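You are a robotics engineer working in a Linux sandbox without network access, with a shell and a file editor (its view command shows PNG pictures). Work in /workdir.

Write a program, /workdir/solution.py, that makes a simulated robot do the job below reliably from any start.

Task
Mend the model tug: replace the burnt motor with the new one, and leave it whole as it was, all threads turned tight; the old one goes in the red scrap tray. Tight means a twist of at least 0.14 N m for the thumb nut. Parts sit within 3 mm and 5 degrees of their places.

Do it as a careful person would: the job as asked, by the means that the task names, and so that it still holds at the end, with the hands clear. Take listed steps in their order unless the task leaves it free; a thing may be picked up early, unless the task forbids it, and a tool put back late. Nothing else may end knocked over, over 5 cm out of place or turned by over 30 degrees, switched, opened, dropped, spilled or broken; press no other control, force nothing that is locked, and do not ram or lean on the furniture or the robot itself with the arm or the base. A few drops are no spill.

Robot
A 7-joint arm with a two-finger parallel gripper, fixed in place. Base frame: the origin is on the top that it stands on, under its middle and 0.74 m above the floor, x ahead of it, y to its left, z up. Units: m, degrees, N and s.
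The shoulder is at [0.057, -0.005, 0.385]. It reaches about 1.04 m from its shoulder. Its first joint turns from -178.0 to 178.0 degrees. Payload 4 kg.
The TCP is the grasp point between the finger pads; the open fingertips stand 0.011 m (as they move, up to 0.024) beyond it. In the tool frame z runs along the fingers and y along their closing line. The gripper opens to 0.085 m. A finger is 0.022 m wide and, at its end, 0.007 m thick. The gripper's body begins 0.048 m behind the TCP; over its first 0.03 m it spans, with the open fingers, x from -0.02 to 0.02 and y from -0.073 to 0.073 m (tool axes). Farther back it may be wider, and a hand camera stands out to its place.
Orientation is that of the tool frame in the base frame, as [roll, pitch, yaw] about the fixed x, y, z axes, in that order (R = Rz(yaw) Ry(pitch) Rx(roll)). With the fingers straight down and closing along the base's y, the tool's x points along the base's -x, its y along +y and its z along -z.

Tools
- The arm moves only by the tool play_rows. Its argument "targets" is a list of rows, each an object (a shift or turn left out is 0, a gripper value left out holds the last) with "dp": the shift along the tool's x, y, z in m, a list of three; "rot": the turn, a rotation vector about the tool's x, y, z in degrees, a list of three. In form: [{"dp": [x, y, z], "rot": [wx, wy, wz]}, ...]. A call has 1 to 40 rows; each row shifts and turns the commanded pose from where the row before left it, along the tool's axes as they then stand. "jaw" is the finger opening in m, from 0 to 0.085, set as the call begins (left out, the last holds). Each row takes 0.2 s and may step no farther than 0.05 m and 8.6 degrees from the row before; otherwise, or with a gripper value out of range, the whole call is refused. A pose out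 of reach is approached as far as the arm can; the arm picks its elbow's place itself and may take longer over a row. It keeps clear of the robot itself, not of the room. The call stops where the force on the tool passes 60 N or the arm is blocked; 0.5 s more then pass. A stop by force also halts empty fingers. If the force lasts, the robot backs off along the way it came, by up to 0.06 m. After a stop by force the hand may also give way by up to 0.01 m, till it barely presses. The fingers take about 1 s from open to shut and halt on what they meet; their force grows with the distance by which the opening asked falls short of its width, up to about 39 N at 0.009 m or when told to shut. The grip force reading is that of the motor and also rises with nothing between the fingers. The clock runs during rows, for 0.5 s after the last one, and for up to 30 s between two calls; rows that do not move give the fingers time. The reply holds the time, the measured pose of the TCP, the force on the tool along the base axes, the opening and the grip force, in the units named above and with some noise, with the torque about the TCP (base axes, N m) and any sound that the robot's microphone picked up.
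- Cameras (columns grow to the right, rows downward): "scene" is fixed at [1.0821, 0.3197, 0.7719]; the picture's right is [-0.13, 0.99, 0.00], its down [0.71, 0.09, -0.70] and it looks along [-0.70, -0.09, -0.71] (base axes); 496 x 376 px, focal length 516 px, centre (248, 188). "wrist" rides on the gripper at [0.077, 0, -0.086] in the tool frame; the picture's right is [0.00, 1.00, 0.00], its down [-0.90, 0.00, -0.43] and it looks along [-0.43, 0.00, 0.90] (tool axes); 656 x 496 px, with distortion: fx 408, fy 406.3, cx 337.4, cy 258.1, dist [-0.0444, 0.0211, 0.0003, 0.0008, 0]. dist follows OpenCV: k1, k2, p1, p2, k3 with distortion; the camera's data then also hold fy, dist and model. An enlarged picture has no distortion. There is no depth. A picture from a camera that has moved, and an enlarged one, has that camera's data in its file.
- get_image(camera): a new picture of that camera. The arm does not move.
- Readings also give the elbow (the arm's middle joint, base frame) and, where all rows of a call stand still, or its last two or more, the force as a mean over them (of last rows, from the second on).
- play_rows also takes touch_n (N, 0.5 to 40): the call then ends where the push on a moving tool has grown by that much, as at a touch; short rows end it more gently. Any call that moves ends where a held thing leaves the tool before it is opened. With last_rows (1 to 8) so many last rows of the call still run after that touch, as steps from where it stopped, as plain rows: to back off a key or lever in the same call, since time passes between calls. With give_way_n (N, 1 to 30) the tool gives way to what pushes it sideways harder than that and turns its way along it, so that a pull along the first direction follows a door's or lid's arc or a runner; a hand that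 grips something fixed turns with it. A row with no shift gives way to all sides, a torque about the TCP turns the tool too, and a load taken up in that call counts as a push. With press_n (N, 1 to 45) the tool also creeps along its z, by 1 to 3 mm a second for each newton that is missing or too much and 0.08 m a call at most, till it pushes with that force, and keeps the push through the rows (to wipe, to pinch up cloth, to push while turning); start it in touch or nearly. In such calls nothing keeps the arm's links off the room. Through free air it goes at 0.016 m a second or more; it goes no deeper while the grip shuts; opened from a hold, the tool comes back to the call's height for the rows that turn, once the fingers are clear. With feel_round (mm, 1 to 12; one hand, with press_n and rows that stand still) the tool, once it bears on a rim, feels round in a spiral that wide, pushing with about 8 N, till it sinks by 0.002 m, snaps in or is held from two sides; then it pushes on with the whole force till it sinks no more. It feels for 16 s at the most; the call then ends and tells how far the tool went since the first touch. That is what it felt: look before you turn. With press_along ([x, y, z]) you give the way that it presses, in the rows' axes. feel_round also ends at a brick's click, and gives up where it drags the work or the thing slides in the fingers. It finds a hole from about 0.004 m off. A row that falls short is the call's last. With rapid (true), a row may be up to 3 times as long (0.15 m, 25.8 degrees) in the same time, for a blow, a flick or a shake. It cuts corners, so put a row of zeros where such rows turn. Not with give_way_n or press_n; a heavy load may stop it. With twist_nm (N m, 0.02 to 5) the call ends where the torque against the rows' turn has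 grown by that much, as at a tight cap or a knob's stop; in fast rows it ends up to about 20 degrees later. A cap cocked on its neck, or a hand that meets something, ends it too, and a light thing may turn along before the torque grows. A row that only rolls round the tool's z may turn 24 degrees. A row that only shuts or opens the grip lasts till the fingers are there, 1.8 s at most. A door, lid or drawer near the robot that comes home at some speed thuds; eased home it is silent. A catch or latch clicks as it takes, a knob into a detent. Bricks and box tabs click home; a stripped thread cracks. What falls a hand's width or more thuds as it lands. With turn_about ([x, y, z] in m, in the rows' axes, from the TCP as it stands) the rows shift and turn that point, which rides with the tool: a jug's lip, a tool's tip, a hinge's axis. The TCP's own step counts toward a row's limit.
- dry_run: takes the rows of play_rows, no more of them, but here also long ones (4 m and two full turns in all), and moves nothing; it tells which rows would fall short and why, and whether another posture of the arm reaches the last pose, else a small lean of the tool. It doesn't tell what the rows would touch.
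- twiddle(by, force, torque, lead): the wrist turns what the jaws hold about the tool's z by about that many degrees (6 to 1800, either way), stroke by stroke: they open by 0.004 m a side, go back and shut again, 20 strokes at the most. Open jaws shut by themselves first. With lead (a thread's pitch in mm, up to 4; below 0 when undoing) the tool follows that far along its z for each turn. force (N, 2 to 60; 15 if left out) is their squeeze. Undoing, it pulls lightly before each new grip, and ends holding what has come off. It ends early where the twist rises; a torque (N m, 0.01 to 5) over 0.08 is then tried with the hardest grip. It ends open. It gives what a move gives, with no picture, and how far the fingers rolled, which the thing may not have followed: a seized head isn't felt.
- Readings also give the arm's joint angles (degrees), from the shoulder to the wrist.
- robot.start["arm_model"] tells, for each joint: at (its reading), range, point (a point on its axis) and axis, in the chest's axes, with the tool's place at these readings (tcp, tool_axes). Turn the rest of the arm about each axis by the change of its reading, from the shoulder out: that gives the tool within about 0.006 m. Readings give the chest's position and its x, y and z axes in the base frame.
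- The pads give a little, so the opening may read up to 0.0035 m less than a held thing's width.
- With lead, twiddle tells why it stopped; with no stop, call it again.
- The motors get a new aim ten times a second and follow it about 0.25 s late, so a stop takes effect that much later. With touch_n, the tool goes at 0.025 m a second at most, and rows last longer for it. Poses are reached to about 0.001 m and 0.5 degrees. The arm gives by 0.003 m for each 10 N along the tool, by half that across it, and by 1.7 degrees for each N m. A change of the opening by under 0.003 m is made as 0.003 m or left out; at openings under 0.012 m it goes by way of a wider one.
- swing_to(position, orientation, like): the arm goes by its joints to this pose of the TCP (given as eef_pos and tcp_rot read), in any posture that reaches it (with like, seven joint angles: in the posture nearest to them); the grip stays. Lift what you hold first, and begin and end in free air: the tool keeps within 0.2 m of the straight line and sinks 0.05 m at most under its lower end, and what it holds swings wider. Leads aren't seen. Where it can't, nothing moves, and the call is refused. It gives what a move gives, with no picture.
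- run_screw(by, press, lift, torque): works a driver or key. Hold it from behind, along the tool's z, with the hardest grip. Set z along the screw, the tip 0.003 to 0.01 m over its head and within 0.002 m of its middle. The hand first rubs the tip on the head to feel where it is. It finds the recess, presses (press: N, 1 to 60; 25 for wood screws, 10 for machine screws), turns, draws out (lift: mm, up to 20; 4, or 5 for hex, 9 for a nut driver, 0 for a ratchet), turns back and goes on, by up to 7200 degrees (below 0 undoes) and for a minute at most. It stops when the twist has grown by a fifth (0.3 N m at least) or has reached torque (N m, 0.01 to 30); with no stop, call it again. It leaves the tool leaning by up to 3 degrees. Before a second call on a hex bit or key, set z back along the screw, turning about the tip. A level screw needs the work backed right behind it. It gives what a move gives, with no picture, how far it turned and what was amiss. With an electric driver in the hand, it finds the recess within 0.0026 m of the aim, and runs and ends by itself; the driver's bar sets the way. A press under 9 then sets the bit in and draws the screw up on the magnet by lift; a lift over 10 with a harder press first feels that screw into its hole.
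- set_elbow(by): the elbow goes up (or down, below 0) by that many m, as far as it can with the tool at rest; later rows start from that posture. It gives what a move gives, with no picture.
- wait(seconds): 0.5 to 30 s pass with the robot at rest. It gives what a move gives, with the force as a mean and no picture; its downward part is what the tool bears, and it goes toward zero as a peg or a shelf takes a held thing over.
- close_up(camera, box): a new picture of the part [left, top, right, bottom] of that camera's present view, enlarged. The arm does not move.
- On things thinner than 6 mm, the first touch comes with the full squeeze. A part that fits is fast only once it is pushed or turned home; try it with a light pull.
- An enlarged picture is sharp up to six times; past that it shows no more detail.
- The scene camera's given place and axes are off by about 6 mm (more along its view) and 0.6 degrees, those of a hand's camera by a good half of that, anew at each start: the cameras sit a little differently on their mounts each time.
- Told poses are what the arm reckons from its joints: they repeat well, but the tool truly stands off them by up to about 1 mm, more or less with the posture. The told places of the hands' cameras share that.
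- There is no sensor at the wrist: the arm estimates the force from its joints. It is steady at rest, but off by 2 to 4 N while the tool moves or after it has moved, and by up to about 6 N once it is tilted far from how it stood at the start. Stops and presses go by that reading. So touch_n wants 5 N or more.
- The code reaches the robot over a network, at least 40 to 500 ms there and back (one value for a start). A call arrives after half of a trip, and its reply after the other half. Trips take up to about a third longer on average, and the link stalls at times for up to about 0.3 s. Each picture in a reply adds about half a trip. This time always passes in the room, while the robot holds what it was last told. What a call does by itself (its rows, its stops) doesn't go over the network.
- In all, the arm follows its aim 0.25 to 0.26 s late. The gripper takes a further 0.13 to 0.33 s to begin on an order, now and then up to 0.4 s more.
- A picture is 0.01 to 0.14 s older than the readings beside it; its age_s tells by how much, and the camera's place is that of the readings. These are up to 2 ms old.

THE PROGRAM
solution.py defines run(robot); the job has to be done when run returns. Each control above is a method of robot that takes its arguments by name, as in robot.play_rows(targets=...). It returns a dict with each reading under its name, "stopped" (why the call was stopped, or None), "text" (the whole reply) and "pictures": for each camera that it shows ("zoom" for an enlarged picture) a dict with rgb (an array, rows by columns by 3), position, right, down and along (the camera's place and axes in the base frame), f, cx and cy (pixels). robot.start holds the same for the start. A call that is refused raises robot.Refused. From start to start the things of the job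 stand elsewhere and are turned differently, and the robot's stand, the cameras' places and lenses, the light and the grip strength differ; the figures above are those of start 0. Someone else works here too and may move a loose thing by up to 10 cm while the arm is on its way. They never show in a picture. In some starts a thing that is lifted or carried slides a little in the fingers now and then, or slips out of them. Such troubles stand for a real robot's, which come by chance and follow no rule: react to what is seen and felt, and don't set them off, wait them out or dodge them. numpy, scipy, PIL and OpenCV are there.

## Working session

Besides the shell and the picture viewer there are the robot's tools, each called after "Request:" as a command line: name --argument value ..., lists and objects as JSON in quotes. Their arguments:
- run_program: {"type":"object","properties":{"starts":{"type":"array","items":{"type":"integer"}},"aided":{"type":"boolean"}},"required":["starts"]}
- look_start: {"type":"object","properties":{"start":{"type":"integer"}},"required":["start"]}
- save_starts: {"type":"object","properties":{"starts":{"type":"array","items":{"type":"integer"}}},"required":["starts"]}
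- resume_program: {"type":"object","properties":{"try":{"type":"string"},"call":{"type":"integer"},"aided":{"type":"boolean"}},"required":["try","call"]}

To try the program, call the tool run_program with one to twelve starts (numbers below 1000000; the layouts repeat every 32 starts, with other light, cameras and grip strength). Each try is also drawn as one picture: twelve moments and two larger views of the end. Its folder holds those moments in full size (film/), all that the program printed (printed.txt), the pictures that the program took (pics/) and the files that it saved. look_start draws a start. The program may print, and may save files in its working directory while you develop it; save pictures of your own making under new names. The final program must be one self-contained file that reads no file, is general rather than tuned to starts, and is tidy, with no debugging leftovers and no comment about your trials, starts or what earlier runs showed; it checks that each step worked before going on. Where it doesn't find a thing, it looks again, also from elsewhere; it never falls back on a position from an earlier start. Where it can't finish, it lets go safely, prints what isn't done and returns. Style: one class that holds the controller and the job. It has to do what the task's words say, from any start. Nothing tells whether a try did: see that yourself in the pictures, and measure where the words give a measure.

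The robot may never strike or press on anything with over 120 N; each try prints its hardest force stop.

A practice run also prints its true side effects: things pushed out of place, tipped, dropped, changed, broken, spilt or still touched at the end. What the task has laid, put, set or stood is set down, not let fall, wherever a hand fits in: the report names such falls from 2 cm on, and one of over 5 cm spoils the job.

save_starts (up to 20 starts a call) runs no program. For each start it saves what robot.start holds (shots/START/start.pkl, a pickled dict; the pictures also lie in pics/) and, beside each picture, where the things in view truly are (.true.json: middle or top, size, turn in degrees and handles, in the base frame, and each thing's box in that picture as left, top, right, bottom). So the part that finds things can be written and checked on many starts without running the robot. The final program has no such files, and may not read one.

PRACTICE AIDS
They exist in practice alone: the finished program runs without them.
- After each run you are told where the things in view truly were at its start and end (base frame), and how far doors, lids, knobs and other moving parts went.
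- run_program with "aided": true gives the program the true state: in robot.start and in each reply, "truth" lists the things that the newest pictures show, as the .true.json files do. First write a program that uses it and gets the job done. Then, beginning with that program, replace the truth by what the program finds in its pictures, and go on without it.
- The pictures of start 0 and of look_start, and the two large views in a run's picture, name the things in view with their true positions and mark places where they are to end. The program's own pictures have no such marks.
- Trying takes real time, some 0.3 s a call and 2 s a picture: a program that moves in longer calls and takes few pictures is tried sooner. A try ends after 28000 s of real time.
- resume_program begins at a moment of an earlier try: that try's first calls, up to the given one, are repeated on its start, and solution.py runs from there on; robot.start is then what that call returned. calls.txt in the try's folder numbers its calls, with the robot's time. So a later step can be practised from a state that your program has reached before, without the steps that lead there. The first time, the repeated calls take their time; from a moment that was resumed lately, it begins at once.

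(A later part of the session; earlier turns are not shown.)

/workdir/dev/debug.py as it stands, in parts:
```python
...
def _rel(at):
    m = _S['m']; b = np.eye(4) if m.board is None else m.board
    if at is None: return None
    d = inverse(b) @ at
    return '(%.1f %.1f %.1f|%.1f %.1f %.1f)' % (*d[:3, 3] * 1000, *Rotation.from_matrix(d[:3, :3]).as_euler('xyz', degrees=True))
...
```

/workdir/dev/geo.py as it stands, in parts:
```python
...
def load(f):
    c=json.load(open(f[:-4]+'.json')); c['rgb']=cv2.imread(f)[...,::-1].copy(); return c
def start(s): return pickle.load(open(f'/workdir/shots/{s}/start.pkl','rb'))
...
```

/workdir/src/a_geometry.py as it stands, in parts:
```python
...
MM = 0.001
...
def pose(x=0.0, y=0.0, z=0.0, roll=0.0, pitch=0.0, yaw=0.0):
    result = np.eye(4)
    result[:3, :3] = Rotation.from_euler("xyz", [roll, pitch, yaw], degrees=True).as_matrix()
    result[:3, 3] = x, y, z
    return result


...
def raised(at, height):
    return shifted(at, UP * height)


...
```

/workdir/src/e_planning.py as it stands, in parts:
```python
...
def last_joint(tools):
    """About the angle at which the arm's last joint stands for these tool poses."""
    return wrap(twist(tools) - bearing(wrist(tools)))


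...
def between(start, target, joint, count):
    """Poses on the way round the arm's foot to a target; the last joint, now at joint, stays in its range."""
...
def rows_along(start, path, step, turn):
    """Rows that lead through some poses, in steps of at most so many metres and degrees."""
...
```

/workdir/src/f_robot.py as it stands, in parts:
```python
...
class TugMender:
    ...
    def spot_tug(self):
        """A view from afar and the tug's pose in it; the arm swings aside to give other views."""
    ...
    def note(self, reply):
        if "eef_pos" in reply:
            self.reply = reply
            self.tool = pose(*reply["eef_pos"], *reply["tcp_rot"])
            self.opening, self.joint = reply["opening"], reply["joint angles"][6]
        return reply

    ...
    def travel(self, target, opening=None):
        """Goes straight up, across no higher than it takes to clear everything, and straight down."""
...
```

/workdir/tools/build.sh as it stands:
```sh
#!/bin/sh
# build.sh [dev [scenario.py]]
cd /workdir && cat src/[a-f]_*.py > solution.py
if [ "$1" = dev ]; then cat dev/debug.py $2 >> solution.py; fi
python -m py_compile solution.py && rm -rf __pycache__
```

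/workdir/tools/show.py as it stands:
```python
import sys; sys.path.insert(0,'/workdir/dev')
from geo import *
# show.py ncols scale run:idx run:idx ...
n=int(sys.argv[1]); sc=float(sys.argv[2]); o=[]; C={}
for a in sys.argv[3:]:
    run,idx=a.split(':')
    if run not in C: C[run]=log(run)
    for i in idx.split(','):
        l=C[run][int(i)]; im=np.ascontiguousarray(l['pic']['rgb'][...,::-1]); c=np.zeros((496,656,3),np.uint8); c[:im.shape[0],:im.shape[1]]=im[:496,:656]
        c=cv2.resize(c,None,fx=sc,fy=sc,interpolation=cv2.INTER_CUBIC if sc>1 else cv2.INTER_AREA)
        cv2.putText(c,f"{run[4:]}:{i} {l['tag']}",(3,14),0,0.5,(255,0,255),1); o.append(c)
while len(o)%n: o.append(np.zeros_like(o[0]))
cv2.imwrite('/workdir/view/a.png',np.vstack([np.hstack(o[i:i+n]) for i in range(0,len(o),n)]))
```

Request:
run_program --starts '[0,1,2,3,4,5]' --aided true

```text
start 0: the program ran to its end; ended at 604 s after 394 calls; force stops 0; side effects: none; picture: runs/028_start0/film.png
truly, at the start (base frame, m): new motor middle [0.313, 0.251, 0.02], turned -167.0 degrees; tug deckhouse middle [0.462, 0.26, 0.102], turned 45.0 degrees; tug wheelhouse middle [0.486, 0.284, 0.143], turned 45.0 degrees; yellow funnel middle [0.44, 0.238, 0.143], turned 45.0 degrees; tug tray top [0.592, 0.461, 0.014], turned 45.0 degrees; tug hull middle [0.462, 0.26, 0.062], turned 45.0 degrees; tug repair board middle [0.483, 0.238, 0.005], turned 45.0 degrees
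truly, at the end (base frame, m): new motor middle [0.313, 0.251, 0.02], turned -167.0 degrees; blue motor clamp middle [0.462, 0.259, 0.099], turned 45.0 degrees; tug deckhouse middle [0.561, 0.16, 0.04], turned 30.0 degrees; tug wheelhouse middle [0.59, 0.177, 0.081], turned 30.0 degrees; yellow funnel middle [0.535, 0.145, 0.081], turned 30.0 degrees; thumb nut middle [0.443, 0.222, 0.11], turned 45.0 degrees; thumb nut middle [0.447, 0.484, 0.007], turned -29.0 degrees; burnt motor middle [0.458, 0.255, 0.085], turned 45.0 degrees; tug tray top [0.592, 0.461, 0.014], turned 45.0 degrees; leaflet middle [0.271, 0.49, 0.133], turned 39.0 degrees; tug hull middle [0.462, 0.259, 0.062], turned 45.0 degrees; tug repair board middle [0.483, 0.238, 0.005], turned 45.0 degrees
fore nut (72.3 34.5 79.1|0.0 -0.0 -44.9) ok 23s
Traceback (most recent call last):
  File "solution.py", line 1679, in travel
    self.move([at_height(tool, level) for tool in way], **({"jaw": float(opening)} if opening else {}))
    ~~~~~~~~~^^^^^^^^^^^^^^^^^^^^^^^^^^^^^^^^^^^^^^^^^^^^^^^^^^^^^^^^^^^^^^^^^^^^^^^^^^^^^^^^^^^^^^^^^^
  File "solution.py", line 1651, in move
    return self.play(rows_along(self.aim, path, step, 8.0), path[-1], **options)
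           ~~~~~~~~~^^^^^^^^^^^^^^^^^^^^^^^^^^^^^^^^^^^^^^^^^^^^^^^^^^^^^^^^^^^^
  File "solution.py", line 1768, in _play2
    try: return _play(m, rows, end, **o)
                ~~~~~^^^^^^^^^^^^^^^^^^^
  File "solution.py", line 1647, in play
    raise InterruptedError(stop or "the arm did not get there")
InterruptedError: the arm did not get there
t 604.1 pics 83

start 1: the program ran to its end; ended at 837 s after 549 calls; force stops 0; side effects: none; picture: runs/028_start1/film.png
truly, at the start (base frame, m): new motor middle [0.319, -0.109, 0.02], turned -37.0 degrees; tug deckhouse middle [0.51, -0.143, 0.102], turned 0.0 degrees; tug wheelhouse middle [0.544, -0.143, 0.143], turned 0.0 degrees; yellow funnel middle [0.48, -0.143, 0.143], turned 0.0 degrees; tug tray top [0.745, -0.093, 0.014], turned 0.0 degrees; leaflet middle [0.545, 0.121, 0.133], turned 0.0 degrees
truly, at the end (base frame, m): new motor middle [0.319, -0.109, 0.02], turned -37.0 degrees; blue motor clamp middle [0.322, -0.254, 0.014], turned -45.0 degrees; tug deckhouse middle [0.51, -0.284, 0.04], turned -15.0 degrees; tug wheelhouse middle [0.543, -0.292, 0.081], turned -15.0 degrees; yellow funnel middle [0.481, -0.276, 0.081], turned -15.0 degrees; thumb nut middle [0.425, -0.145, 0.079], turned -50.0 degrees; burnt motor middle [0.505, -0.144, 0.085], turned 0.0 degrees; tug hull middle [0.51, -0.144, 0.062], turned 0.0 degrees; tug repair board middle [0.51, -0.173, 0.005], turned 0.0 degrees
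fore nut (80.5 34.5 79.1|-0.0 -0.0 0.0) ok 23s
fore nut (-39.6 36.8 79.1|0.0 0.0 0.0) ok 24s
fore nut (-33.3 -41.3 79.1|0.0 0.0 0.0) ok 27s
clamp (-46.9 117.3 14.1|180.0 -0.0 -5.1) Trying again: the fingers met something beside the clamp.
Trying again: the fingers met something beside the clamp.
ok 130s
clamp (29.1 113.2 14.1|180.0 -0.0 157.3) ok 62s
t 836.8 pics 100

start 2: the program ran to its end; ended at 912 s after 472 calls; force stops 0; side effects: none; picture: runs/028_start2/film.png
truly, at the start (base frame, m): new motor middle [0.155, -0.288, 0.02], turned 82.0 degrees; tug deckhouse middle [0.057, -0.51, 0.102], turned -90.0 degrees; tug wheelhouse middle [0.057, -0.544, 0.143], turned -90.0 degrees; yellow funnel middle [0.057, -0.48, 0.143], turned -90.0 degrees; tug tray top [0.107, -0.745, 0.014], turned -90.0 degrees; tug hull middle [0.057, -0.51, 0.062], turned -90.0 degrees; tug repair board middle [0.027, -0.51, 0.005], turned -90.0 degrees
truly, at the end (base frame, m): new motor middle [0.155, -0.289, 0.02], turned 82.0 degrees; blue motor clamp middle [-0.083, -0.351, 0.014], turned 15.0 degrees; tug deckhouse middle [-0.082, -0.511, 0.04], turned -105.0 degrees; tug wheelhouse middle [-0.091, -0.544, 0.081], turned -105.0 degrees; yellow funnel middle [-0.075, -0.482, 0.081], turned -104.0 degrees; thumb nut middle [0.055, -0.425, 0.079], turned -154.0 degrees; burnt motor middle [0.056, -0.505, 0.085], turned -89.0 degrees; tug hull middle [0.056, -0.51, 0.062], turned -89.0 degrees; tug repair board middle [0.027, -0.51, 0.005], turned -90.0 degrees
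fore nut (188.9 -194.8 21.0|-20.8 90.0 0.0) FAIL there is no way to move the fore nut
clamp (86.5 -83.9 14.1|-0.0 -0.0 167.1) ok 0s
clamp (-53.4 -83.0 73.2|171.7 0.2 165.6) Trying again: the clamp has moved.
ok 97s
t 911.5 pics 84

start 3: the program ran to its end; ended at 1640 s after 903 calls; force stops 0; side effects: none; picture: runs/028_start3/film.png
truly, at the start (base frame, m): new motor middle [0.164, 0.242, 0.02], turned -78.0 degrees; tug deckhouse middle [0.093, 0.51, 0.102], turned 90.0 degrees; tug wheelhouse middle [0.093, 0.544, 0.143], turned 90.0 degrees; yellow funnel middle [0.093, 0.48, 0.143], turned 90.0 degrees; tug tray top [0.043, 0.745, 0.014], turned 90.0 degrees; tug hull middle [0.093, 0.51, 0.062], turned 90.0 degrees; tug repair board middle [0.123, 0.51, 0.005], turned 90.0 degrees
truly, at the end (base frame, m): new motor middle [0.164, 0.242, 0.02], turned -78.0 degrees; blue motor clamp middle [0.176, 0.488, 0.092], turned 13.0 degrees; tug deckhouse middle [0.238, 0.512, 0.04], turned 78.0 degrees; tug wheelhouse middle [0.245, 0.545, 0.081], turned 78.0 degrees; yellow funnel middle [0.232, 0.483, 0.081], turned 78.0 degrees; thumb nut middle [0.098, 0.424, 0.079], turned 41.0 degrees; thumb nut middle [0.041, 0.666, 0.017], turned -128.0 degrees; burnt motor middle [0.096, 0.504, 0.085], turned 91.0 degrees; tug tray top [0.043, 0.745, 0.014], turned 90.0 degrees; leaflet middle [-0.211, 0.519, 0.133], turned 87.0 degrees; tug hull middle [0.096, 0.51, 0.062], turned 91.0 degrees
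fore nut (14.2 -19.1 108.6|-1.0 5.8 -90.3) ok 29s
fore nut (-50.8 -48.8 79.1|0.0 -0.0 -90.2) ok 29s
fore nut (155.9 51.5 17.1|-0.0 -0.0 -90.2) ok 0s
clamp (-92.2 -85.7 20.0|-170.3 -2.6 13.4) Trying again: the arm did not get there.
ok 78s
FAIL the clamp is nowhere to be seen
t 1639.8 pics 192

start 4: the program ran to its end; ended at 840 s after 450 calls; force stops 0; side effects: none; picture: runs/028_start4/film.png
truly, at the start (base frame, m): new motor middle [0.281, -0.174, 0.02], turned 24.0 degrees; tug deckhouse middle [0.51, -0.143, 0.102], turned 0.0 degrees; tug wheelhouse middle [0.544, -0.143, 0.143], turned 0.0 degrees; yellow funnel middle [0.48, -0.143, 0.143], turned 0.0 degrees; tug tray top [0.745, -0.093, 0.014], turned 0.0 degrees; leaflet middle [0.559, 0.166, 0.133], turned -9.0 degrees; tug hull middle [0.51, -0.143, 0.062], turned 0.0 degrees; tug repair board middle [0.51, -0.173, 0.005], turned 0.0 degrees; red scrap tray middle [0.745, -0.093, 0.021], turned 0.0 degrees
truly, at the end (base frame, m): new motor middle [0.281, -0.174, 0.02], turned 24.0 degrees; blue motor clamp middle [0.421, -0.037, 0.014], turned 105.0 degrees; tug deckhouse middle [0.513, -0.287, 0.04], turned -15.0 degrees; tug wheelhouse middle [0.545, -0.296, 0.081], turned -15.0 degrees; yellow funnel middle [0.484, -0.279, 0.081], turned -15.0 degrees; thumb nut middle [0.424, -0.143, 0.079], turned 175.0 degrees; thumb nut middle [0.597, -0.145, 0.079], turned 73.0 degrees; burnt motor middle [0.505, -0.144, 0.085], turned 0.0 degrees; tug tray top [0.745, -0.093, 0.014], turned 0.0 degrees; tug hull middle [0.51, -0.144, 0.062], turned 0.0 degrees; leaflet middle [0.559, 0.166, 0.133], turned -9.0 degrees; tug repair board middle [0.51, -0.173,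 0.005], turned 0.0 degrees; red scrap tray middle [0.745, -0.093, 0.021], turned 0.0 degrees
fore nut (-79.2 -31.1 83.0|102.4 90.0 0.0) ok 36s
fore nut (-0.6 43.8 79.1|-0.0 0.0 0.4) ok 37s
fore nut (-93.9 -17.1 79.1|-0.0 0.0 0.4) ok 31s
clamp (-126.8 -137.0 14.1|-0.0 0.0 101.3) ok 0s
clamp (-90.5 105.5 14.1|0.0 0.0 104.5) ok 0s
t 840.0 pics 81

start 5: the program ran to its end; ended at 1545 s after 972 calls; force stops 0; side effects: none; picture: runs/028_start5/film.png
truly, at the start (base frame, m): new motor middle [0.277, -0.115, 0.02], turned 117.0 degrees; tug deckhouse middle [0.51, -0.043, 0.102], turned 0.0 degrees; tug wheelhouse middle [0.544, -0.043, 0.143], turned 0.0 degrees; yellow funnel middle [0.48, -0.043, 0.143], turned 0.0 degrees; tug tray top [0.745, 0.007, 0.014], turned 0.0 degrees; leaflet middle [0.508, 0.25, 0.133], turned 1.0 degrees; tug hull middle [0.51, -0.043, 0.062], turned 0.0 degrees; tug repair board middle [0.51, -0.073, 0.005], turned 0.0 degrees
truly, at the end (base frame, m): new motor middle [0.277, -0.115, 0.02], turned 117.0 degrees; blue motor clamp middle [0.461, 0.101, 0.014], turned -87.0 degrees; tug deckhouse middle [0.505, -0.184, 0.04], turned -15.0 degrees; tug wheelhouse middle [0.537, -0.193, 0.081], turned -15.0 degrees; yellow funnel middle [0.477, -0.176, 0.081], turned -15.0 degrees; thumb nut middle [0.423, -0.043, 0.079], turned 162.0 degrees; thumb nut middle [0.51, 0.066, 0.017], turned -108.0 degrees; burnt motor middle [0.504, -0.043, 0.085], turned 0.0 degrees; tug tray top [0.745, 0.007, 0.014], turned 0.0 degrees; red scrap tray middle [0.745, 0.007, 0.021], turned 0.0 degrees
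fore nut (-76.5 -103.9 17.1|-0.0 -0.0 0.1) ok 0s
fore nut (83.0 -131.5 21.0|-42.1 90.0 0.0) ok 32s
fore nut (148.5 116.8 17.1|-180.0 -0.0 -179.9) Trying again: the arm did not get there.
Trying again: the arm did not get there.
Trying again: the arm did not get there.
Trying again: the arm did not get there.
Trying again: the arm did not get there.
Trying again: the arm did not get there.
ok 139s
clamp (87.2 -112.8 14.0|180.0 0.0 160.0) ok 112s
FAIL the clamp is nowhere to be seen
t 1545.4 pics 176
```

```bash
cd /workdir; grep -h ASTRAY runs/028_start*/detail.txt | cut -c1-520
```

```text
 604.1 ASTRAY (-168.1 156.0 214.3|179.6 0.6 137.9) wanted (-200.0 150.0 220.0|180.0 0.0 140.6) rows 48 [-0.2, 87.3, 132.4, 33.5, -128.7, 103.8, 0.5] [71.1, 17.8, 19.3, 129.6, -10.2, 33.3, 138.6] t: 604.1 eef_pos: [0.2322, 0.2505, 0.2143] tcp_rot: [179.6, 0.6, -177.2] wrist_force: [0.3, 0.2, 0.6] moment: [0.23, 0.06, 0.06] opening: 0.0852 grip_force: 0.0 joint angles: [71.1, 17.8, 19.3, 129.6, -10.2, 33.3, 138.6] elbow: [0.1078, 0.121, 0.7851] joints allow a turn about the tool's z of: [120.
 602.2 ASTRAY (-142.4 -109.2 128.6|-171.3 -34.2 -17.5) wanted (-166.6 -116.3 128.8|-164.8 -50.0 2.1) rows 12 [52.9, 45.0, -31.2, 107.9, 36.5, 37.5, -82.6] [8.3, 91.5, -86.4, 145.2, 126.7, 75.6, -82.7] t: 602.2 eef_pos: [0.2033, 0.3678, 0.1286] tcp_rot: [-171.3, -34.2, 72.7] wrist_force: [-0.6, -0.4, 0.9] moment: [-0.02, -0.07, -0.25] opening: 0.0522 grip_force: 0.1 joint angles: [8.3, 91.5, -86.4, 145.2, 126.7, 75.6, -82.7] elbow: [0.478, 0.0491, 0.3802] out of reach, approached as far as the arm
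 425.2 ASTRAY (143.1 128.9 43.2|-172.6 -66.1 -7.0) wanted (138.0 121.0 31.8|-175.8 -65.3 -4.1) rows 7 [53.3, 91.5, 48.4, 123.1, -11.2, -68.1, -64.6] [53.1, 93.9, 45.8, 119.7, -15.2, -67.7, -63.7] t: 425.2 eef_pos: [0.6526, 0.0861, 0.0432] tcp_rot: [-172.6, -66.1, -7.1] wrist_force: [-2.7, -3.1, 1.0] moment: [-0.23, 0.06, 0.74] opening: 0.0368 grip_force: 0.0 joint angles: [53.1, 93.9, 45.8, 119.7, -15.2, -67.7, -63.7] elbow: [0.3182, 0.331, 0.351] joints allow a turn about the tool's z of: [
 427.0 ASTRAY (138.9 121.4 56.7|-175.4 -65.4 -4.6) wanted (143.1 128.9 66.8|-172.6 -66.1 -7.0) rows 1 [53.1, 93.9, 45.8, 119.7, -15.2, -67.7, -63.7] [53.3, 92.5, 47.7, 122.1, -12.4, -67.8, -64.6] t: 427.0 eef_pos: [0.6484, 0.0786, 0.0567] tcp_rot: [-175.4, -65.4, -4.7] wrist_force: [-3.6, -1.8, 0.4] moment: [-0.14, -0.04, 0.15] opening: 0.0368 grip_force: 0.1 joint angles: [53.3, 92.5, 47.7, 122.1, -12.4, -67.8, -64.6] elbow: [0.317, 0.3319, 0.3621] joints allow a turn about the tool's z of:
 434.3 ASTRAY (136.6 123.0 42.5|-177.7 -64.7 -2.1) wanted (132.6 116.9 33.3|-179.8 -64.2 -0.1) rows 7 [53.2, 90.5, 49.0, 124.4, -9.0, -67.8, -63.5] [53.4, 93.8, 46.9, 121.1, -13.1, -67.4, -63.5] t: 434.3 eef_pos: [0.6461, 0.0802, 0.0425] tcp_rot: [-177.7, -64.7, -2.2] wrist_force: [-2.1, -1.9, 1.2] moment: [-0.06, 0.07, 0.53] opening: 0.0368 grip_force: 0.1 joint angles: [53.4, 93.8, 46.9, 121.1, -13.1, -67.4, -63.5] elbow: [0.316, 0.3319, 0.3519] joints allow a turn about the tool's z of: 
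 437.6 ASTRAY (132.4 117.2 56.2|179.8 -63.9 0.2) wanted (136.6 123.0 66.8|-177.7 -64.7 -2.1) rows 1 [53.4, 93.8, 46.9, 121.1, -13.1, -67.4, -63.5] [53.2, 91.7, 48.1, 123.4, -10.2, -67.6, -63.2] t: 437.6 eef_pos: [0.6419, 0.0744, 0.0562] tcp_rot: [179.8, -63.9, 0.1] wrist_force: [-2.1, -1.0, 1.1] moment: [-0.25, 0.23, 0.05] opening: 0.0368 grip_force: 0.0 joint angles: [53.2, 91.7, 48.1, 123.4, -10.2, -67.6, -63.2] elbow: [0.3179, 0.332, 0.3669] joints allow a turn about the tool's z of: [2
 444.9 ASTRAY (136.2 123.4 42.1|-177.8 -64.7 -1.9) wanted (132.1 117.1 31.5|180.0 -64.0 0.1) rows 8 [53.6, 90.7, 49.4, 124.6, -8.8, -67.7, -64.2] [53.4, 93.7, 46.7, 121.1, -13.2, -67.3, -63.3] t: 444.9 eef_pos: [0.6457, 0.0806, 0.0421] tcp_rot: [-177.8, -64.7, -2.0] wrist_force: [-2.9, -2.0, 0.8] moment: [-0.21, -0.08, 0.46] opening: 0.0368 grip_force: 0.1 joint angles: [53.4, 93.7, 46.7, 121.1, -13.2, -67.3, -63.3] elbow: [0.3159, 0.3331, 0.353] joints allow a turn about the tool's z of:
 451.1 ASTRAY (132.4 118.8 105.0|179.9 -64.2 0.5) wanted (136.2 123.4 114.0|-177.8 -64.7 -1.9) rows 3 [53.4, 93.9, 46.6, 121.0, -13.4, -68.0, -63.2] [53.5, 85.6, 52.0, 127.8, -4.2, -68.2, -63.7] t: 451.1 eef_pos: [0.6419, 0.076, 0.105] tcp_rot: [179.9, -64.2, 0.4] wrist_force: [-2.9, -1.9, -0.1] moment: [-0.09, -0.06, 0.16] opening: 0.0128 grip_force: 31.8 joint angles: [53.5, 85.6, 52.0, 127.8, -4.2, -68.2, -63.7] elbow: [0.316, 0.3331, 0.4121] joints allow a turn about the tool's z of: [2
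```

```bash
cd /workdir && for s in 3 5; do echo == $s; tac runs/028_start$s/detail.txt | sed '/DROP/q' | tac | grep -E "DROP|seek" | cut -c1-175 | sed 's/\[\. ([^)]*)\] ->//' | head -14; done; echo; tail -4 runs/028_start3/printed.txt | head -1; grep -B3 -A22 "DROP fore" runs/028_start2/detail.txt | cut -c1-150 | tail -22
```

```text
== 3
 673.4 DROP clamp (-20.5 -86.1 135.0|-0.2 0.1 -81.0)
 681.7 seek [#78] clamp   [[0.456 (-18.6 -92.0 103.3|177.8 0.2 -79.4)] [0.4476 (-18.6 -92.4 103.7|0.5 1.7 -79.6)] [0.3711 (-41.0 -52.0 94.0|90.
 695.8 seek [#79 #80] clamp   [[0.4535 (-20.3 -80.2 102.9|-11.2 -0.5 -79.9)] [0.4177 (-19.8 -80.2 102.7|170.6 -0.2 -80.8)] [0.3225 (-
 695.8 seek [#80 #79] clamp   [[0.3577 (-3.1 -83.1 50.0|166.7 90.0 0.0)] [0.3028 (-2.8 -85.3 58.1|86.5 89.9 100.4)] [0.2773 (-55.7 -5
 714.8 seek [#81] clamp   [[0.4874 (-34.6 -105.5 122.0|91.0 -0.3 -75.9)] [0.3325 (-37.2 -92.3 121.0|-1.4 89.3 12.5)] [0.3316 (6.9 -76.9 77.6|0.
 728.0 seek [#82 #83] clamp   [[0.4172 (-21.2 -79.9 102.3|1.9 -2.5 -78.3)] [0.316 (-28.0 -46.4 94.0|90.0 -0.0 -179.3)] [0.3153 (-28.
 728.0 seek [#83 #82] clamp   [[0.2837 (-54.0 -56.6 94.0|90.0 0.0 180.0)] [0.2836 (-40.2 -77.8 60.0|-11.7 90.0 0.0)] [0.2476 (-41.9 
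 744.5 seek [#84] clamp   [[0.4512 (-14.4 -90.2 102.0|0.7 -1.0 -92.4)] [0.4482 (-102.6 -96.7 14.4|10.5 -7.0 74.8)] [0.4139 (-13.7 -95.1 102.8|-
 751.3 seek [#85] clamp   [[0.4442 (-32.0 -66.8 76.1|-180.0 -0.0 -87.3)] [0.3999 (-17.2 -113.2 99.1|180.0 0.0 -92.5)] [0.3778 (-13.8 -108.2 104
 765.7 seek [#86 #87] clamp   [[0.4671 (-19.3 -79.9 104.8|-7.8 -0.2 -80.5)] [0.3012 (-16.7 -54.9 122.0|174.9 90.0 0.0)] [0.2988 (-23
 765.7 seek [#87 #86] clamp   [[0.316 (-17.0 -102.5 101.5|-5.0 -3.9 -75.5)] [0.3121 (-1.8 -90.1 60.0|165.5 90.0 0.0)] [0.283 (-2.5 -
 785.0 seek [#88] clamp   [[0.4049 (-30.2 -68.5 76.1|-180.0 0.0 -87.6)] [0.4017 (-36.7 -64.4 94.0|90.0 0.0 -88.3)] [0.3625 (-20.5 -112.2 76.0|-
 794.8 seek [#89 #90] clamp   [[0.4828 (-20.3 -80.6 102.5|-7.6 -1.5 -79.5)] [0.4302 (-20.3 -80.3 102.7|172.4 -1.9 -79.4)] [0.2709 (-15.
 794.8 seek [#90 #89] clamp   [[0.3387 (-18.2 -98.2 102.9|-3.4 -2.2 -75.2)] [0.2899 (-2.1 -89.1 94.2|91.3 0.3 -74.9)] [0.2439 (-3.1 -88
== 5
 862.8 DROP clamp (-52.2 54.8 133.9|0.2 -0.2 -120.6)
 872.8 seek [#90] clamp   [[0.7652 (-51.7 146.5 4.1|-180.0 -0.0 92.6)] [0.7569 (-51.7 146.5 4.1|-0.0 -0.0 92.5)] [0.4064 (-24.8 131.9 32.0|90.
 878.3 seek [#91] clamp   [[0.7438 (-49.2 144.3 14.0|-180.0 -0.0 93.1)] [0.7288 (-50.0 144.3 14.0|-0.0 0.0 92.6)] [0.4415 (-30.8 117.3 60.0|17
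 890.7 seek [#92 #93] clamp   [[0.7061 (-49.3 144.0 14.0|180.0 -0.0 92.9)] [0.6873 (-49.3 144.1 14.0|-0.0 -0.0 92.8)] [0.3393 (-26.1 17
 890.7 seek [#93 #92] clamp   [[0.5875 (-49.1 140.9 14.0|0.0 -0.0 92.8)] [0.561 (-49.1 140.9 14.0|-180.0 -0.0 92.8)] [0.3686 (-29.9 113
 901.7 seek [#94] clamp   [[0.8363 (-48.6 145.9 14.0|-180.0 0.0 93.0)] [0.8332 (-48.6 146.0 14.0|0.0 0.0 93.0)] [0.5396 (-67.5 130.3 59.9|-0.6
 916.5 seek [#95 #96] clamp   [[0.6225 (-48.8 144.3 14.1|-180.0 -0.0 92.9)] [0.6086 (-48.8 144.3 14.1|0.0 -0.0 92.9)] [0.3558 (-33.1 172
 916.5 seek [#96 #95] clamp   [[0.6228 (-48.8 144.3 14.1|-180.0 -0.0 92.9)] [0.6087 (-48.8 144.3 14.1|0.0 -0.0 92.9)] [0.3362 (-24.7 176
 927.5 seek [#97] clamp   [[0.7379 (-49.1 144.4 14.0|0.0 -0.0 92.9)] [0.7324 (-49.0 144.4 14.0|-180.0 0.0 92.9)] [0.426 (-34.9 140.7 32.0|90.0
 934.6 seek [#98] clamp   [[0.3018 (-30.4 112.4 14.1|-0.0 0.0 -0.1)] [0.2489 (-30.4 112.4 14.1|180.0 0.0 -0.1)] [0.1205 (-46.4 140.4 14.1|-0.0
 939.3 seek [#99] clamp   [[0.8574 (-49.6 144.4 14.0|180.0 -0.0 93.0)] [0.8275 (-49.6 144.5 14.0|-0.0 -0.0 93.0)] [0.4639 (-31.9 125.0 32.0|90
 944.0 seek [#100] clamp   [[0.2374 (12.7 65.6 76.0|-0.0 -0.0 0.2)] [0.1523 (-11.0 78.1 32.0|90.0 -0.0 -16.3)] [0.1245 (-11.3 78.2 32.0|90.0 0
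 947.4 seek [#101] clamp   [[0.7968 (-48.8 144.5 14.0|-180.0 0.0 92.8)] [0.7901 (-48.8 144.5 14.1|0.0 0.0 92.7)] [0.79 (-48.8 144.5 14.1|-0.0 
 961.1 seek [#102 #103] clamp   [[0.7091 (-49.3 144.3 14.0|180.0 -0.0 92.8)] [0.6947 (-49.3 144.4 14.0|-0.0 -0.0 92.8)] [0.3071 (-48.1 

clamp (-92.2 -85.7 20.0|-170.3 -2.6 13.4) Trying again: the arm did not get there.
 315.9 travel (38.7 -57.9 280.0|180.0 0.0 -6.3) 0.085 -> None j7 -26 pred -0 
 315.9 seek [#27] fore nut  [. (-0.0 0.0 0.0|0.0 0.0 -0.0)] -> [[0.4401 (-51.2 -28.3 111.4|179.9 89.9 93.3)]]  
 322.8 travel (-51.2 -28.3 188.5|180.0 0.0 46.1) 0.085 -> None j7 5 pred 50 
 330.3 travel (-51.2 -28.3 188.5|180.0 -0.0 -53.9) 0.085 -> None j7 -79 pred -51 
 330.3 seek [#28 #29] fore nut  [. (-51.2 -28.3 111.4|179.9 89.9 93.3)] -> [[0.1397 (-47.4 -22.4 79.1|0.0 -0.0 90.0)] [0.1254 (-47.1 -24.4 82.0|-15.2 
 330.3 seek [#29 #28] fore nut  [. (-51.2 -28.3 111.4|179.9 89.9 93.3)] -> [[0.3758 (-61.0 -6.1 109.7|-0.4 48.2 90.0)] [0.3486 (-63.7 4.6 110.3|-5.5 4
 339.0 travel (50.0 50.0 220.0|180.0 0.0 4.8) 0.085 -> None j7 -29 pred -0 
 339.0 seek [#30] fore nut  [. (-0.0 0.0 0.0|0.0 0.0 -0.0)] -> [[0.4991 (-17.1 -116.3 110.7|3.3 -1.1 89.9)] [0.4311 (-16.1 -117.3 112.1|-15.9 46.0 60.
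 344.8 travel (-17.1 -116.3 187.8|180.0 0.0 36.4) 0.085 -> None j7 10 pred 49 
 352.6 travel (-17.1 -116.3 187.8|180.0 0.0 -63.6) 0.085 -> None j7 -75 pred -50 
 352.6 seek [#31 #32] fore nut  [. (-17.1 -116.3 110.7|3.3 -1.1 89.9)] -> [[0.4144 (-23.7 -125.8 108.9|6.6 4.8 90.2)] [0.1042 (-55.1 -6.5 83.0|-128.9 
 352.6 seek [#32 #31] fore nut  [. (-17.1 -116.3 110.7|3.3 -1.1 89.9)] -> []  
 361.0 travel (150.0 -50.0 220.0|180.0 0.0 -4.6) 0.085 -> None j7 -18 pred -1 
 361.0 seek [#33] fore nut  [. (-0.0 0.0 0.0|0.0 0.0 -0.0)] -> [[0.7434 (188.8 -194.8 21.0|-20.4 90.0 0.0)] [0.6688 (192.7 -193.2 21.0|159.8 90.0 0.0)
 367.8 travel (175.9 -191.1 96.9|172.3 -6.4 34.6) 0.085 -> None j7 25 pred 50 
 376.3 travel (175.9 -191.1 96.9|-172.3 -6.4 -66.2) 0.085 -> None j7 -69 pred -50 
 376.3 seek [#34 #35] fore nut  [. (188.8 -194.8 21.0|-20.4 90.0 0.0)] -> [[0.7227 (188.9 -194.8 21.0|-20.7 90.0 0.0)] [0.5499 (192.9 -193.4 21.0|159.
 376.3 seek [#35 #34] fore nut  [. (188.8 -194.8 21.0|-20.4 90.0 0.0)] -> [[0.7228 (188.9 -194.8 21.0|-20.8 90.0 0.0)] [0.5501 (192.9 -193.4 21.0|159.
 376.3 locate fore nut -> None  cpu12
 376.3 plan fore nut aside -> [grip w21 c0 None (140.0 -100.0 21.0|-75.0 90.0 0.0)]  
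 384.1 travel (188.4 -195.0 74.1|-180.0 8.0 -159.2) 0.037 -> None j7 -149 pred -142 
 384.1 track #36 fore nut (188.9 -194.8 21.0|-20.8 90.0 0.0)  -> [0.698 (188.1 -195.2 21.0|-19.5 90.0 0.0)]  
```

```bash
cd /workdir && ls runs/028_start5/ runs/028_start5/film | head -40; grep -n "dry_run" runs/028_start5/calls.txt | head -3 | cut -c1-200; python - <<'E'
import pickle
L=pickle.load(open('/workdir/runs/028_start5/log.pkl','rb')); print([(i,l['tag']) for i,l in enumerate(L) if 410<float(l['tag'])<460])
E
```

```text
runs/028_start5/:
calls.txt
detail.txt
film
film.png
log.pkl
pics
printed.txt
solution.py

runs/028_start5/film:
00_0s.png
01_55s.png
02_106s.png
03_151s.png
04_249s.png
05_354s.png
06_549s.png
07_756s.png
08_935s.png
09_1102s.png
10_1358s.png
11_1545s.png
12:12 46.7 s dry_run
16:16 54.6 s dry_run
20:20 59.7 s dry_run
[(44, '418'), (45, '430'), (46, '442')]
```

```bash
cd /workdir && awk '$1>383 && $1<480' runs/028_start2/detail.txt | cut -c1-170; python tools/show.py 3 0.75 028_start3:78,79,80 028_start5:94,44,46
```

```text
 384.1 travel (188.4 -195.0 74.1|-180.0 8.0 -159.2) 0.037 -> None j7 -149 pred -142 
 384.1 track #36 fore nut (188.9 -194.8 21.0|-20.8 90.0 0.0)  -> [0.698 (188.1 -195.2 21.0|-19.5 90.0 0.0)]  
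 389.3 lower (187.5 -195.4 39.1|180.0 8.0 -160.5) [10 10] -> 7.879e-05 [-2.3, 0.4, 1.3] 
 394.6 track #37 fore nut (188.1 -195.2 21.0|-19.5 90.0 0.0)  -> [0.7134 (188.4 -196.1 21.0|-19.7 90.0 0.0)]  
 394.6 take_up fore nut -> None  
 397.5 lift [0. 0. 0.] 14 -> False  
 397.5 pick fore nut grip w21 c0 -> None  
 401.5 travel (139.6 -99.6 63.7|-179.9 8.1 -105.2) -> None j7 -107 pred -93 
 402.5 lower (139.6 -99.6 63.7|-179.9 8.1 -105.2) [8 8] -> 0.0002 [-1.6, 0.8, 0.3] 
 402.5 track_held #38 fore nut (140.3 -101.1 46.2|-63.4 89.8 11.0)  -> [0.6713 (140.8 -100.6 44.6|-158.7 89.5 -84.1)]  
 407.0 lower (139.1 -100.4 40.3|-179.9 8.7 -105.3) [7 7] 0.004 -> -0.001514 [-1.4, -0.3, 2.2] 
 409.8 track #39 fore nut (140.0 -100.0 21.0|-75.0 90.0 0.0)  -> [0.7036 (139.5 -101.2 21.0|-75.1 90.0 0.0)]  
 409.8 put fore nut None (140.0 -100.0 21.0|-75.0 90.0 0.0) -> None  
 409.8 unreachable [(143.3 -86.8 41.6|180.0 32.0 75.1) (69.4 110.0 32.0|180.0 -58.0 -0.0)]
 409.8 unreachable [(143.3 -86.8 41.6|180.0 32.0 75.1) (-20.6 110.0 32.0|180.0 -58.0 -0.0)]
 409.8 unreachable [(143.3 -86.8 41.6|180.0 32.0 75.1) (70.1 115.3 32.0|180.0 -58.0 -15.0)]
 409.8 unreachable [(143.3 -86.8 41.6|180.0 32.0 75.1) (-169.9 -115.3 32.0|180.0 -58.0 15.0)]
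 409.8 unreachable [(143.3 -86.8 41.6|180.0 32.0 75.1) (-167.8 -120.3 32.0|180.0 -58.0 30.0)]
 409.8 unreachable [(143.3 -86.8 41.6|180.0 32.0 75.1) (-19.9 115.3 32.0|180.0 -58.0 -15.0)]
 409.8 unreachable [(143.3 -86.8 41.6|180.0 32.0 75.1) (134.7 -119.9 32.0|-180.0 -58.0 75.0)]
 409.8 unreachable [(143.3 -86.8 41.6|180.0 32.0 75.1) (-164.6 -124.6 32.0|-180.0 -58.0 45.0)]
 409.8 unreachable [(143.3 -86.8 41.6|180.0 32.0 75.1) (-160.3 -127.8 32.0|-180.0 -58.0 60.0)]
 409.8 unreachable [(143.3 -86.8 41.6|180.0 32.0 75.1) (-155.3 -129.9 32.0|-180.0 -58.0 75.0)]
 409.8 unreachable [(143.3 -86.8 41.6|180.0 32.0 75.1) (-150.0 -130.6 32.0|-180.0 -58.0 90.0)]
 409.8 unreachable [(143.3 -86.8 41.6|180.0 32.0 75.1) (-144.7 -129.9 32.0|180.0 -58.0 105.0)]
 409.8 unreachable [(142.2 -90.9 44.3|180.0 32.0 75.1) (66.7 110.0 27.7|180.0 -58.0 -0.0)]
 409.8 unreachable [(142.2 -90.9 44.3|180.0 32.0 75.1) (-23.3 110.0 27.7|180.0 -58.0 -0.0)]
 409.8 unreachable [(142.2 -90.9 44.3|180.0 32.0 75.1) (67.5 116.0 27.7|180.0 -58.0 -15.0)]
 409.8 unreachable [(143.3 -86.8 41.6|180.0 32.0 75.1) (69.4 110.0 32.0|180.0 -58.0 -0.0)]
 409.8 unreachable [(143.3 -86.8 41.6|180.0 32.0 75.1) (-20.6 110.0 32.0|180.0 -58.0 -0.0)]
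 409.8 unreachable [(143.3 -86.8 41.6|180.0 32.0 75.1) (70.1 115.3 32.0|180.0 -58.0 -15.0)]
 409.8 unreachable [(143.3 -86.8 41.6|180.0 32.0 75.1) (-169.9 -115.3 32.0|180.0 -58.0 15.0)]
 409.8 unreachable [(143.3 -86.8 41.6|180.0 32.0 75.1) (-167.8 -120.3 32.0|180.0 -58.0 30.0)]
 409.8 unreachable [(143.3 -86.8 41.6|180.0 32.0 75.1) (-19.9 115.3 32.0|180.0 -58.0 -15.0)]
 409.8 unreachable [(143.3 -86.8 41.6|180.0 32.0 75.1) (134.7 -119.9 32.0|-180.0 -58.0 75.0)]
 409.8 unreachable [(143.3 -86.8 41.6|180.0 32.0 75.1) (-164.6 -124.6 32.0|-180.0 -58.0 45.0)]
 409.8 unreachable [(143.3 -86.8 41.6|180.0 32.0 75.1) (-160.3 -127.8 32.0|-180.0 -58.0 60.0)]
 409.8 unreachable [(143.3 -86.8 41.6|180.0 32.0 75.1) (-155.3 -129.9 32.0|-180.0 -58.0 75.0)]
 409.8 unreachable [(143.3 -86.8 41.6|180.0 32.0 75.1) (-150.0 -130.6 32.0|-180.0 -58.0 90.0)]
 409.8 unreachable [(143.3 -86.8 41.6|180.0 32.0 75.1) (-144.7 -129.9 32.0|180.0 -58.0 105.0)]
 409.8 unreachable [(142.2 -90.9 44.3|180.0 32.0 75.1) (66.7 110.0 27.7|180.0 -58.0 -0.0)]
 409.8 unreachable [(142.2 -90.9 44.3|180.0 32.0 75.1) (-23.3 110.0 27.7|180.0 -58.0 -0.0)]
 409.8 unreachable [(142.2 -90.9 44.3|180.0 32.0 75.1) (67.5 116.0 27.7|180.0 -58.0 -15.0)]
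 409.8 plan fore nut aside -> None  cpu4
 409.8 plan_drag fore nut !! RuntimeError('there is no way to move the fore nut')
 409.8 drag fore nut !! RuntimeError('there is no way to move the fore nut')
 409.8 bring fore nut aside !! RuntimeError('there is no way to move the fore nut')
 429.4 travel (-40.0 -13.1 167.3|-180.0 0.0 -94.2) 0.033 -> None j7 -122 pred -93 
 429.4 track #40 hull (-0.2 -0.5 0.0|0.0 0.0 -0.0)  -> [0.7505 (0.5 0.1 0.0|0.0 0.0 0.0)]  
 429.4 see_nut aft nut -> -5.106e-05  
 433.7 lower (-39.9 -13.0 132.2|-180.0 0.0 -94.2) [10 10] -> 0.0001518 [-0.9, 1.3, 2.0] 
 435.1 track #41 hull (0.5 0.1 0.0|0.0 0.0 0.0)  -> [0.7303 (0.3 -0.2 0.0|0.0 0.0 0.1)]  
 435.1 see_nut aft nut -> 0.0001364  
 454.7 track #42 hull (0.3 -0.2 0.0|0.0 0.0 0.1)  -> [0.7615 (0.2 -0.2 0.0|0.0 0.0 0.0)]  
 454.7 see_nut aft nut -> 0.0009845  
 471.8 track #43 hull (0.2 -0.2 0.0|0.0 0.0 0.0)  -> [0.7502 (0.2 -0.2 0.0|0.0 0.0 0.1)]  
 471.8 see_nut aft nut -> 0.001852  
```

View /workdir/view/a.png

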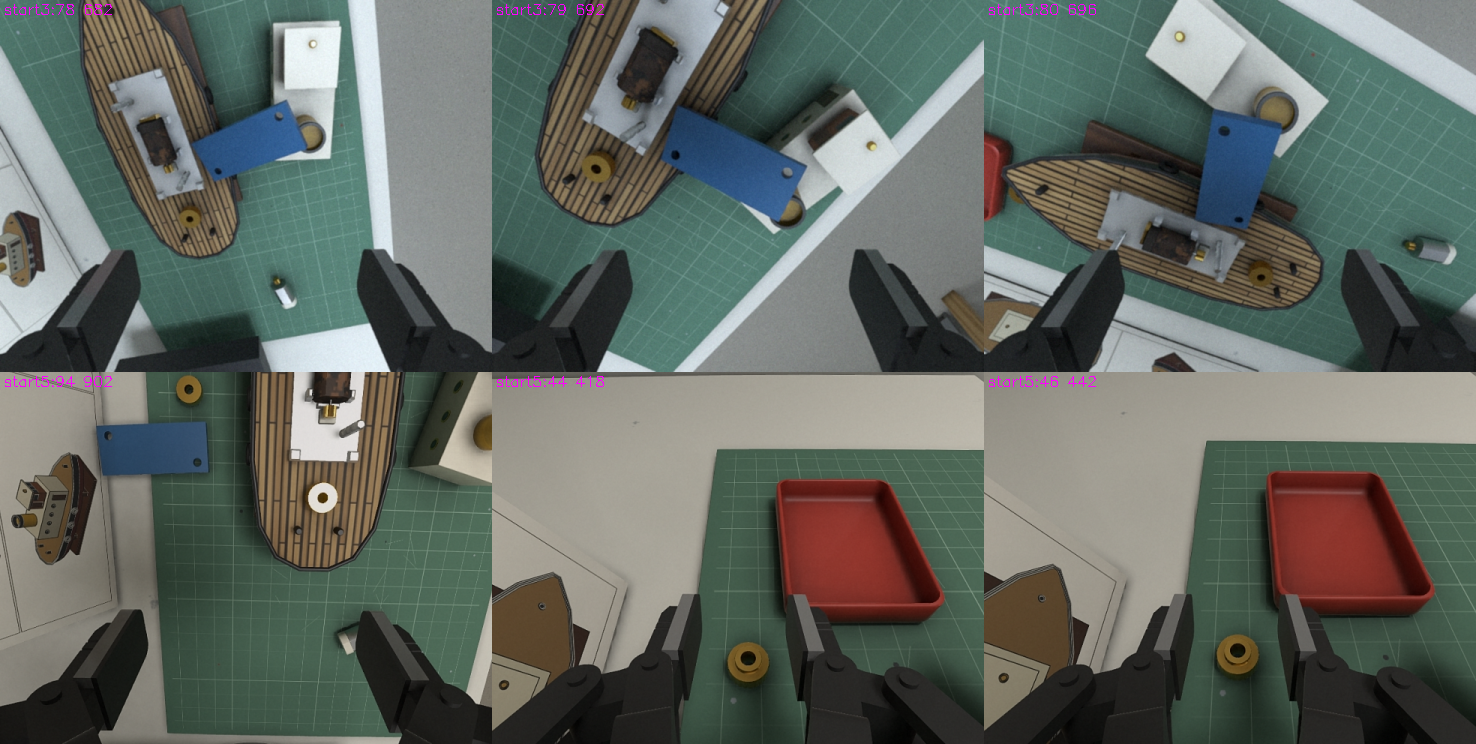

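```bash
cd /workdir
cat > /tmp/sc.py <<'E'
def scenario(m):
    _,H=m.spot_tug(); m.board=H; R=m.robot
    print({j['at'] if 0 else k:np.round(j['range']).tolist() for k,j in enumerate(R.start['arm_model']['joints'])} if 'joints' in R.start['arm_model'] else R.start['arm_model'])
    P=lambda x,y,z,*r:H@pose(x*MM,y*MM,z*MM,*r)
    m.travel(P(140,-100,120,180,8,-105)); print(m.reply['joint angles'],m.reply['elbow'])
    print(R.dry_run(targets=[{}])['text'][:300])
    def ask(tools):
        path, joint = [m.aim], m.joint
        for tool in tools:
            path += between(path[-1], raised(tool, 0.08), joint, 6) + [tool, raised(tool, 0.08)]; joint = last_joint(tool)
        try: print(R.dry_run(targets=rows_along(m.aim, path[1:], 1.0, 170))['text'][:700].replace('\n',' '))
        except R.Refused as e: print('refused',e)
    a=P(143.3,-86.8,41.6,180,32,75.1)
    ask([a]); ask([P(69.4,110,32,180,-58,0)]); ask([P(-150,-130,32,180,-58,90)])
    for t in (-20,-40,-55,-64):
        m.travel(P(130,0,200,180,t,0)); e=m.reply['elbow']; j=m.reply['joint angles']; t0=m.reply['t']
        r=m.note(R.set_elbow(by=0.3)); print(t,j,e,'->',r['joint angles'],r['elbow'],'%.1fs'%(r['t']-t0),r['stopped'],_rel(m.tool))
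    print([k for k in r])
    m.travel(P(0,0,250,180,0,0)); print(m.reply['joint angles'],m.reply['elbow'])
E
tools/build.sh dev /tmp/sc.py
```

```text
(no output)
```

Request:
run_program --starts '[2]' --aided true

```text
start 2: the program ran to its end; ended at 29 s after 18 calls; force stops 0; side effects: none; picture: runs/029_start2/film.png
truly, at the start (base frame, m): new motor middle [0.155, -0.288, 0.02], turned 82.0 degrees; tug deckhouse middle [0.057, -0.51, 0.102], turned -90.0 degrees; tug wheelhouse middle [0.057, -0.544, 0.143], turned -90.0 degrees; yellow funnel middle [0.057, -0.48, 0.143], turned -90.0 degrees; tug tray top [0.107, -0.745, 0.014], turned -90.0 degrees; tug hull middle [0.057, -0.51, 0.062], turned -90.0 degrees; tug repair board middle [0.027, -0.51, 0.005], turned -90.0 degrees
truly, at the end (base frame, m): new motor middle [0.155, -0.288, 0.02], turned 82.0 degrees; tug deckhouse middle [0.057, -0.51, 0.102], turned -90.0 degrees; tug wheelhouse middle [0.057, -0.544, 0.143], turned -90.0 degrees; yellow funnel middle [0.057, -0.48, 0.143], turned -90.0 degrees; tug tray top [0.107, -0.745, 0.014], turned -90.0 degrees; tug hull middle [0.057, -0.51, 0.062], turned -90.0 degrees; tug repair board middle [0.027, -0.51, 0.005], turned -90.0 degrees; leaflet middle [0.329, -0.553, 0.133], turned -92.0 degrees; red scrap tray middle [0.107, -0.745, 0.021], turned -90.0 degrees
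{'at': [-115.59, 27.56, 4.26, 85.26, -2.14, 67.23, -59.78], 'range': [[-175.0, 175.0], [-126.0, 126.0], [-175.0, 175.0], [2.0, 145.0], [-175.0, 175.0], [-117.0, 117.0], [-175.0, 175.0]], 'point': [[0.06, 0.0, -0.1283], [0.0552, 0.0023, 0.0], [0.0074, -0.0827, 0.1865], [-0.0291, -0.1737, 0.3728], [-0.1203, -0.3429, 0.292], [-0.1692, -0.4275, 0.2511], [-0.1691, -0.4276, 0.0836]], 'axis': [[0.0, 0.0, 1.0], [0.9019, -0.4319, 0.0], [0.1998, 0.4174, -0.8865], [0.871, -0.4901, -0.0344], [0.4638, 0.7971, 0.3866], [0.8643, -0.5029, 0.0], [0.0002, 0.0004, 1.0]], 'slides': [False, False, False, False, False, False, False], 'tcp': [-0.1691, -0.4277, -0.0584], 'tool_axes': [[-1.0, -0.0005, 0.0002], [-0.0005, 1.0, -0.0004], [-0.0002, -0.0004, -1.0]]}
[-103.2, 63.0, 3.7, 55.3, -12.9, 62.3, -84.8] [-0.0309, -0.3641, 0.576]
every row is in reach
would fall short: row 3, 4, 5, 6 (row 3: joint 4 at its end (1 is at the shoulder); short by 0.002 m and 21.0 degrees; another posture of the arm reaches the last pose)
every row is in reach
every row is in reach
-20 [-101.0, 44.0, -14.7, 86.8, 19.0, 31.1, -13.3] [-0.001, -0.2852, 0.6888] -> [-101.2, 44.2, -14.9, 86.6, 18.8, 31.2, -13.1] [-0.0019, -0.285, 0.688] 1.3s None (129.6 -0.6 200.2|-179.8 -20.0 -0.2)
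-40 [-90.2, 40.2, 3.7, 108.6, 21.2, -9.5, -20.7] [0.054, -0.272, 0.7061] -> [-90.1, 40.2, 3.8, 108.6, 21.1, -9.4, -20.6] [0.054, -0.272, 0.7061] 1.2s None (130.5 -0.5 200.3|180.0 -40.0 0.0)
-55 [-86.7, 45.3, 8.8, 120.1, 7.9, -40.7, -10.2] [0.0721, -0.3, 0.6801] -> [-86.6, 45.4, 8.8, 120.0, 7.9, -40.7, -10.3] [0.0721, -0.3, 0.6801] 1.2s None (130.0 -0.6 199.8|-179.7 -55.1 -0.6)
-64 [-86.0, 51.2, 9.6, 124.0, 5.0, -59.3, -8.9] [0.077, -0.3281, 0.6481] -> [-86.1, 51.3, 9.6, 124.1, 5.0, -59.5, -8.9] [0.0769, -0.3289, 0.6472] 1.2s None (129.9 -0.7 200.0|-179.6 -64.1 -0.6)
['stopped', 'text', 't', 'eef_pos', 'tcp_rot', 'wrist_force', 'moment', 'opening', 'grip_force', 'joint angles', 'elbow', 'out of reach, approached as far as the arm can', 'chest position', 'chest axes', 'truth', 'pictures']
[-103.2, 36.2, -17.2, 87.8, 11.6, 57.7, -7.8] [-0.002, -0.2391, 0.7262]
t 29.2 pics 1
```

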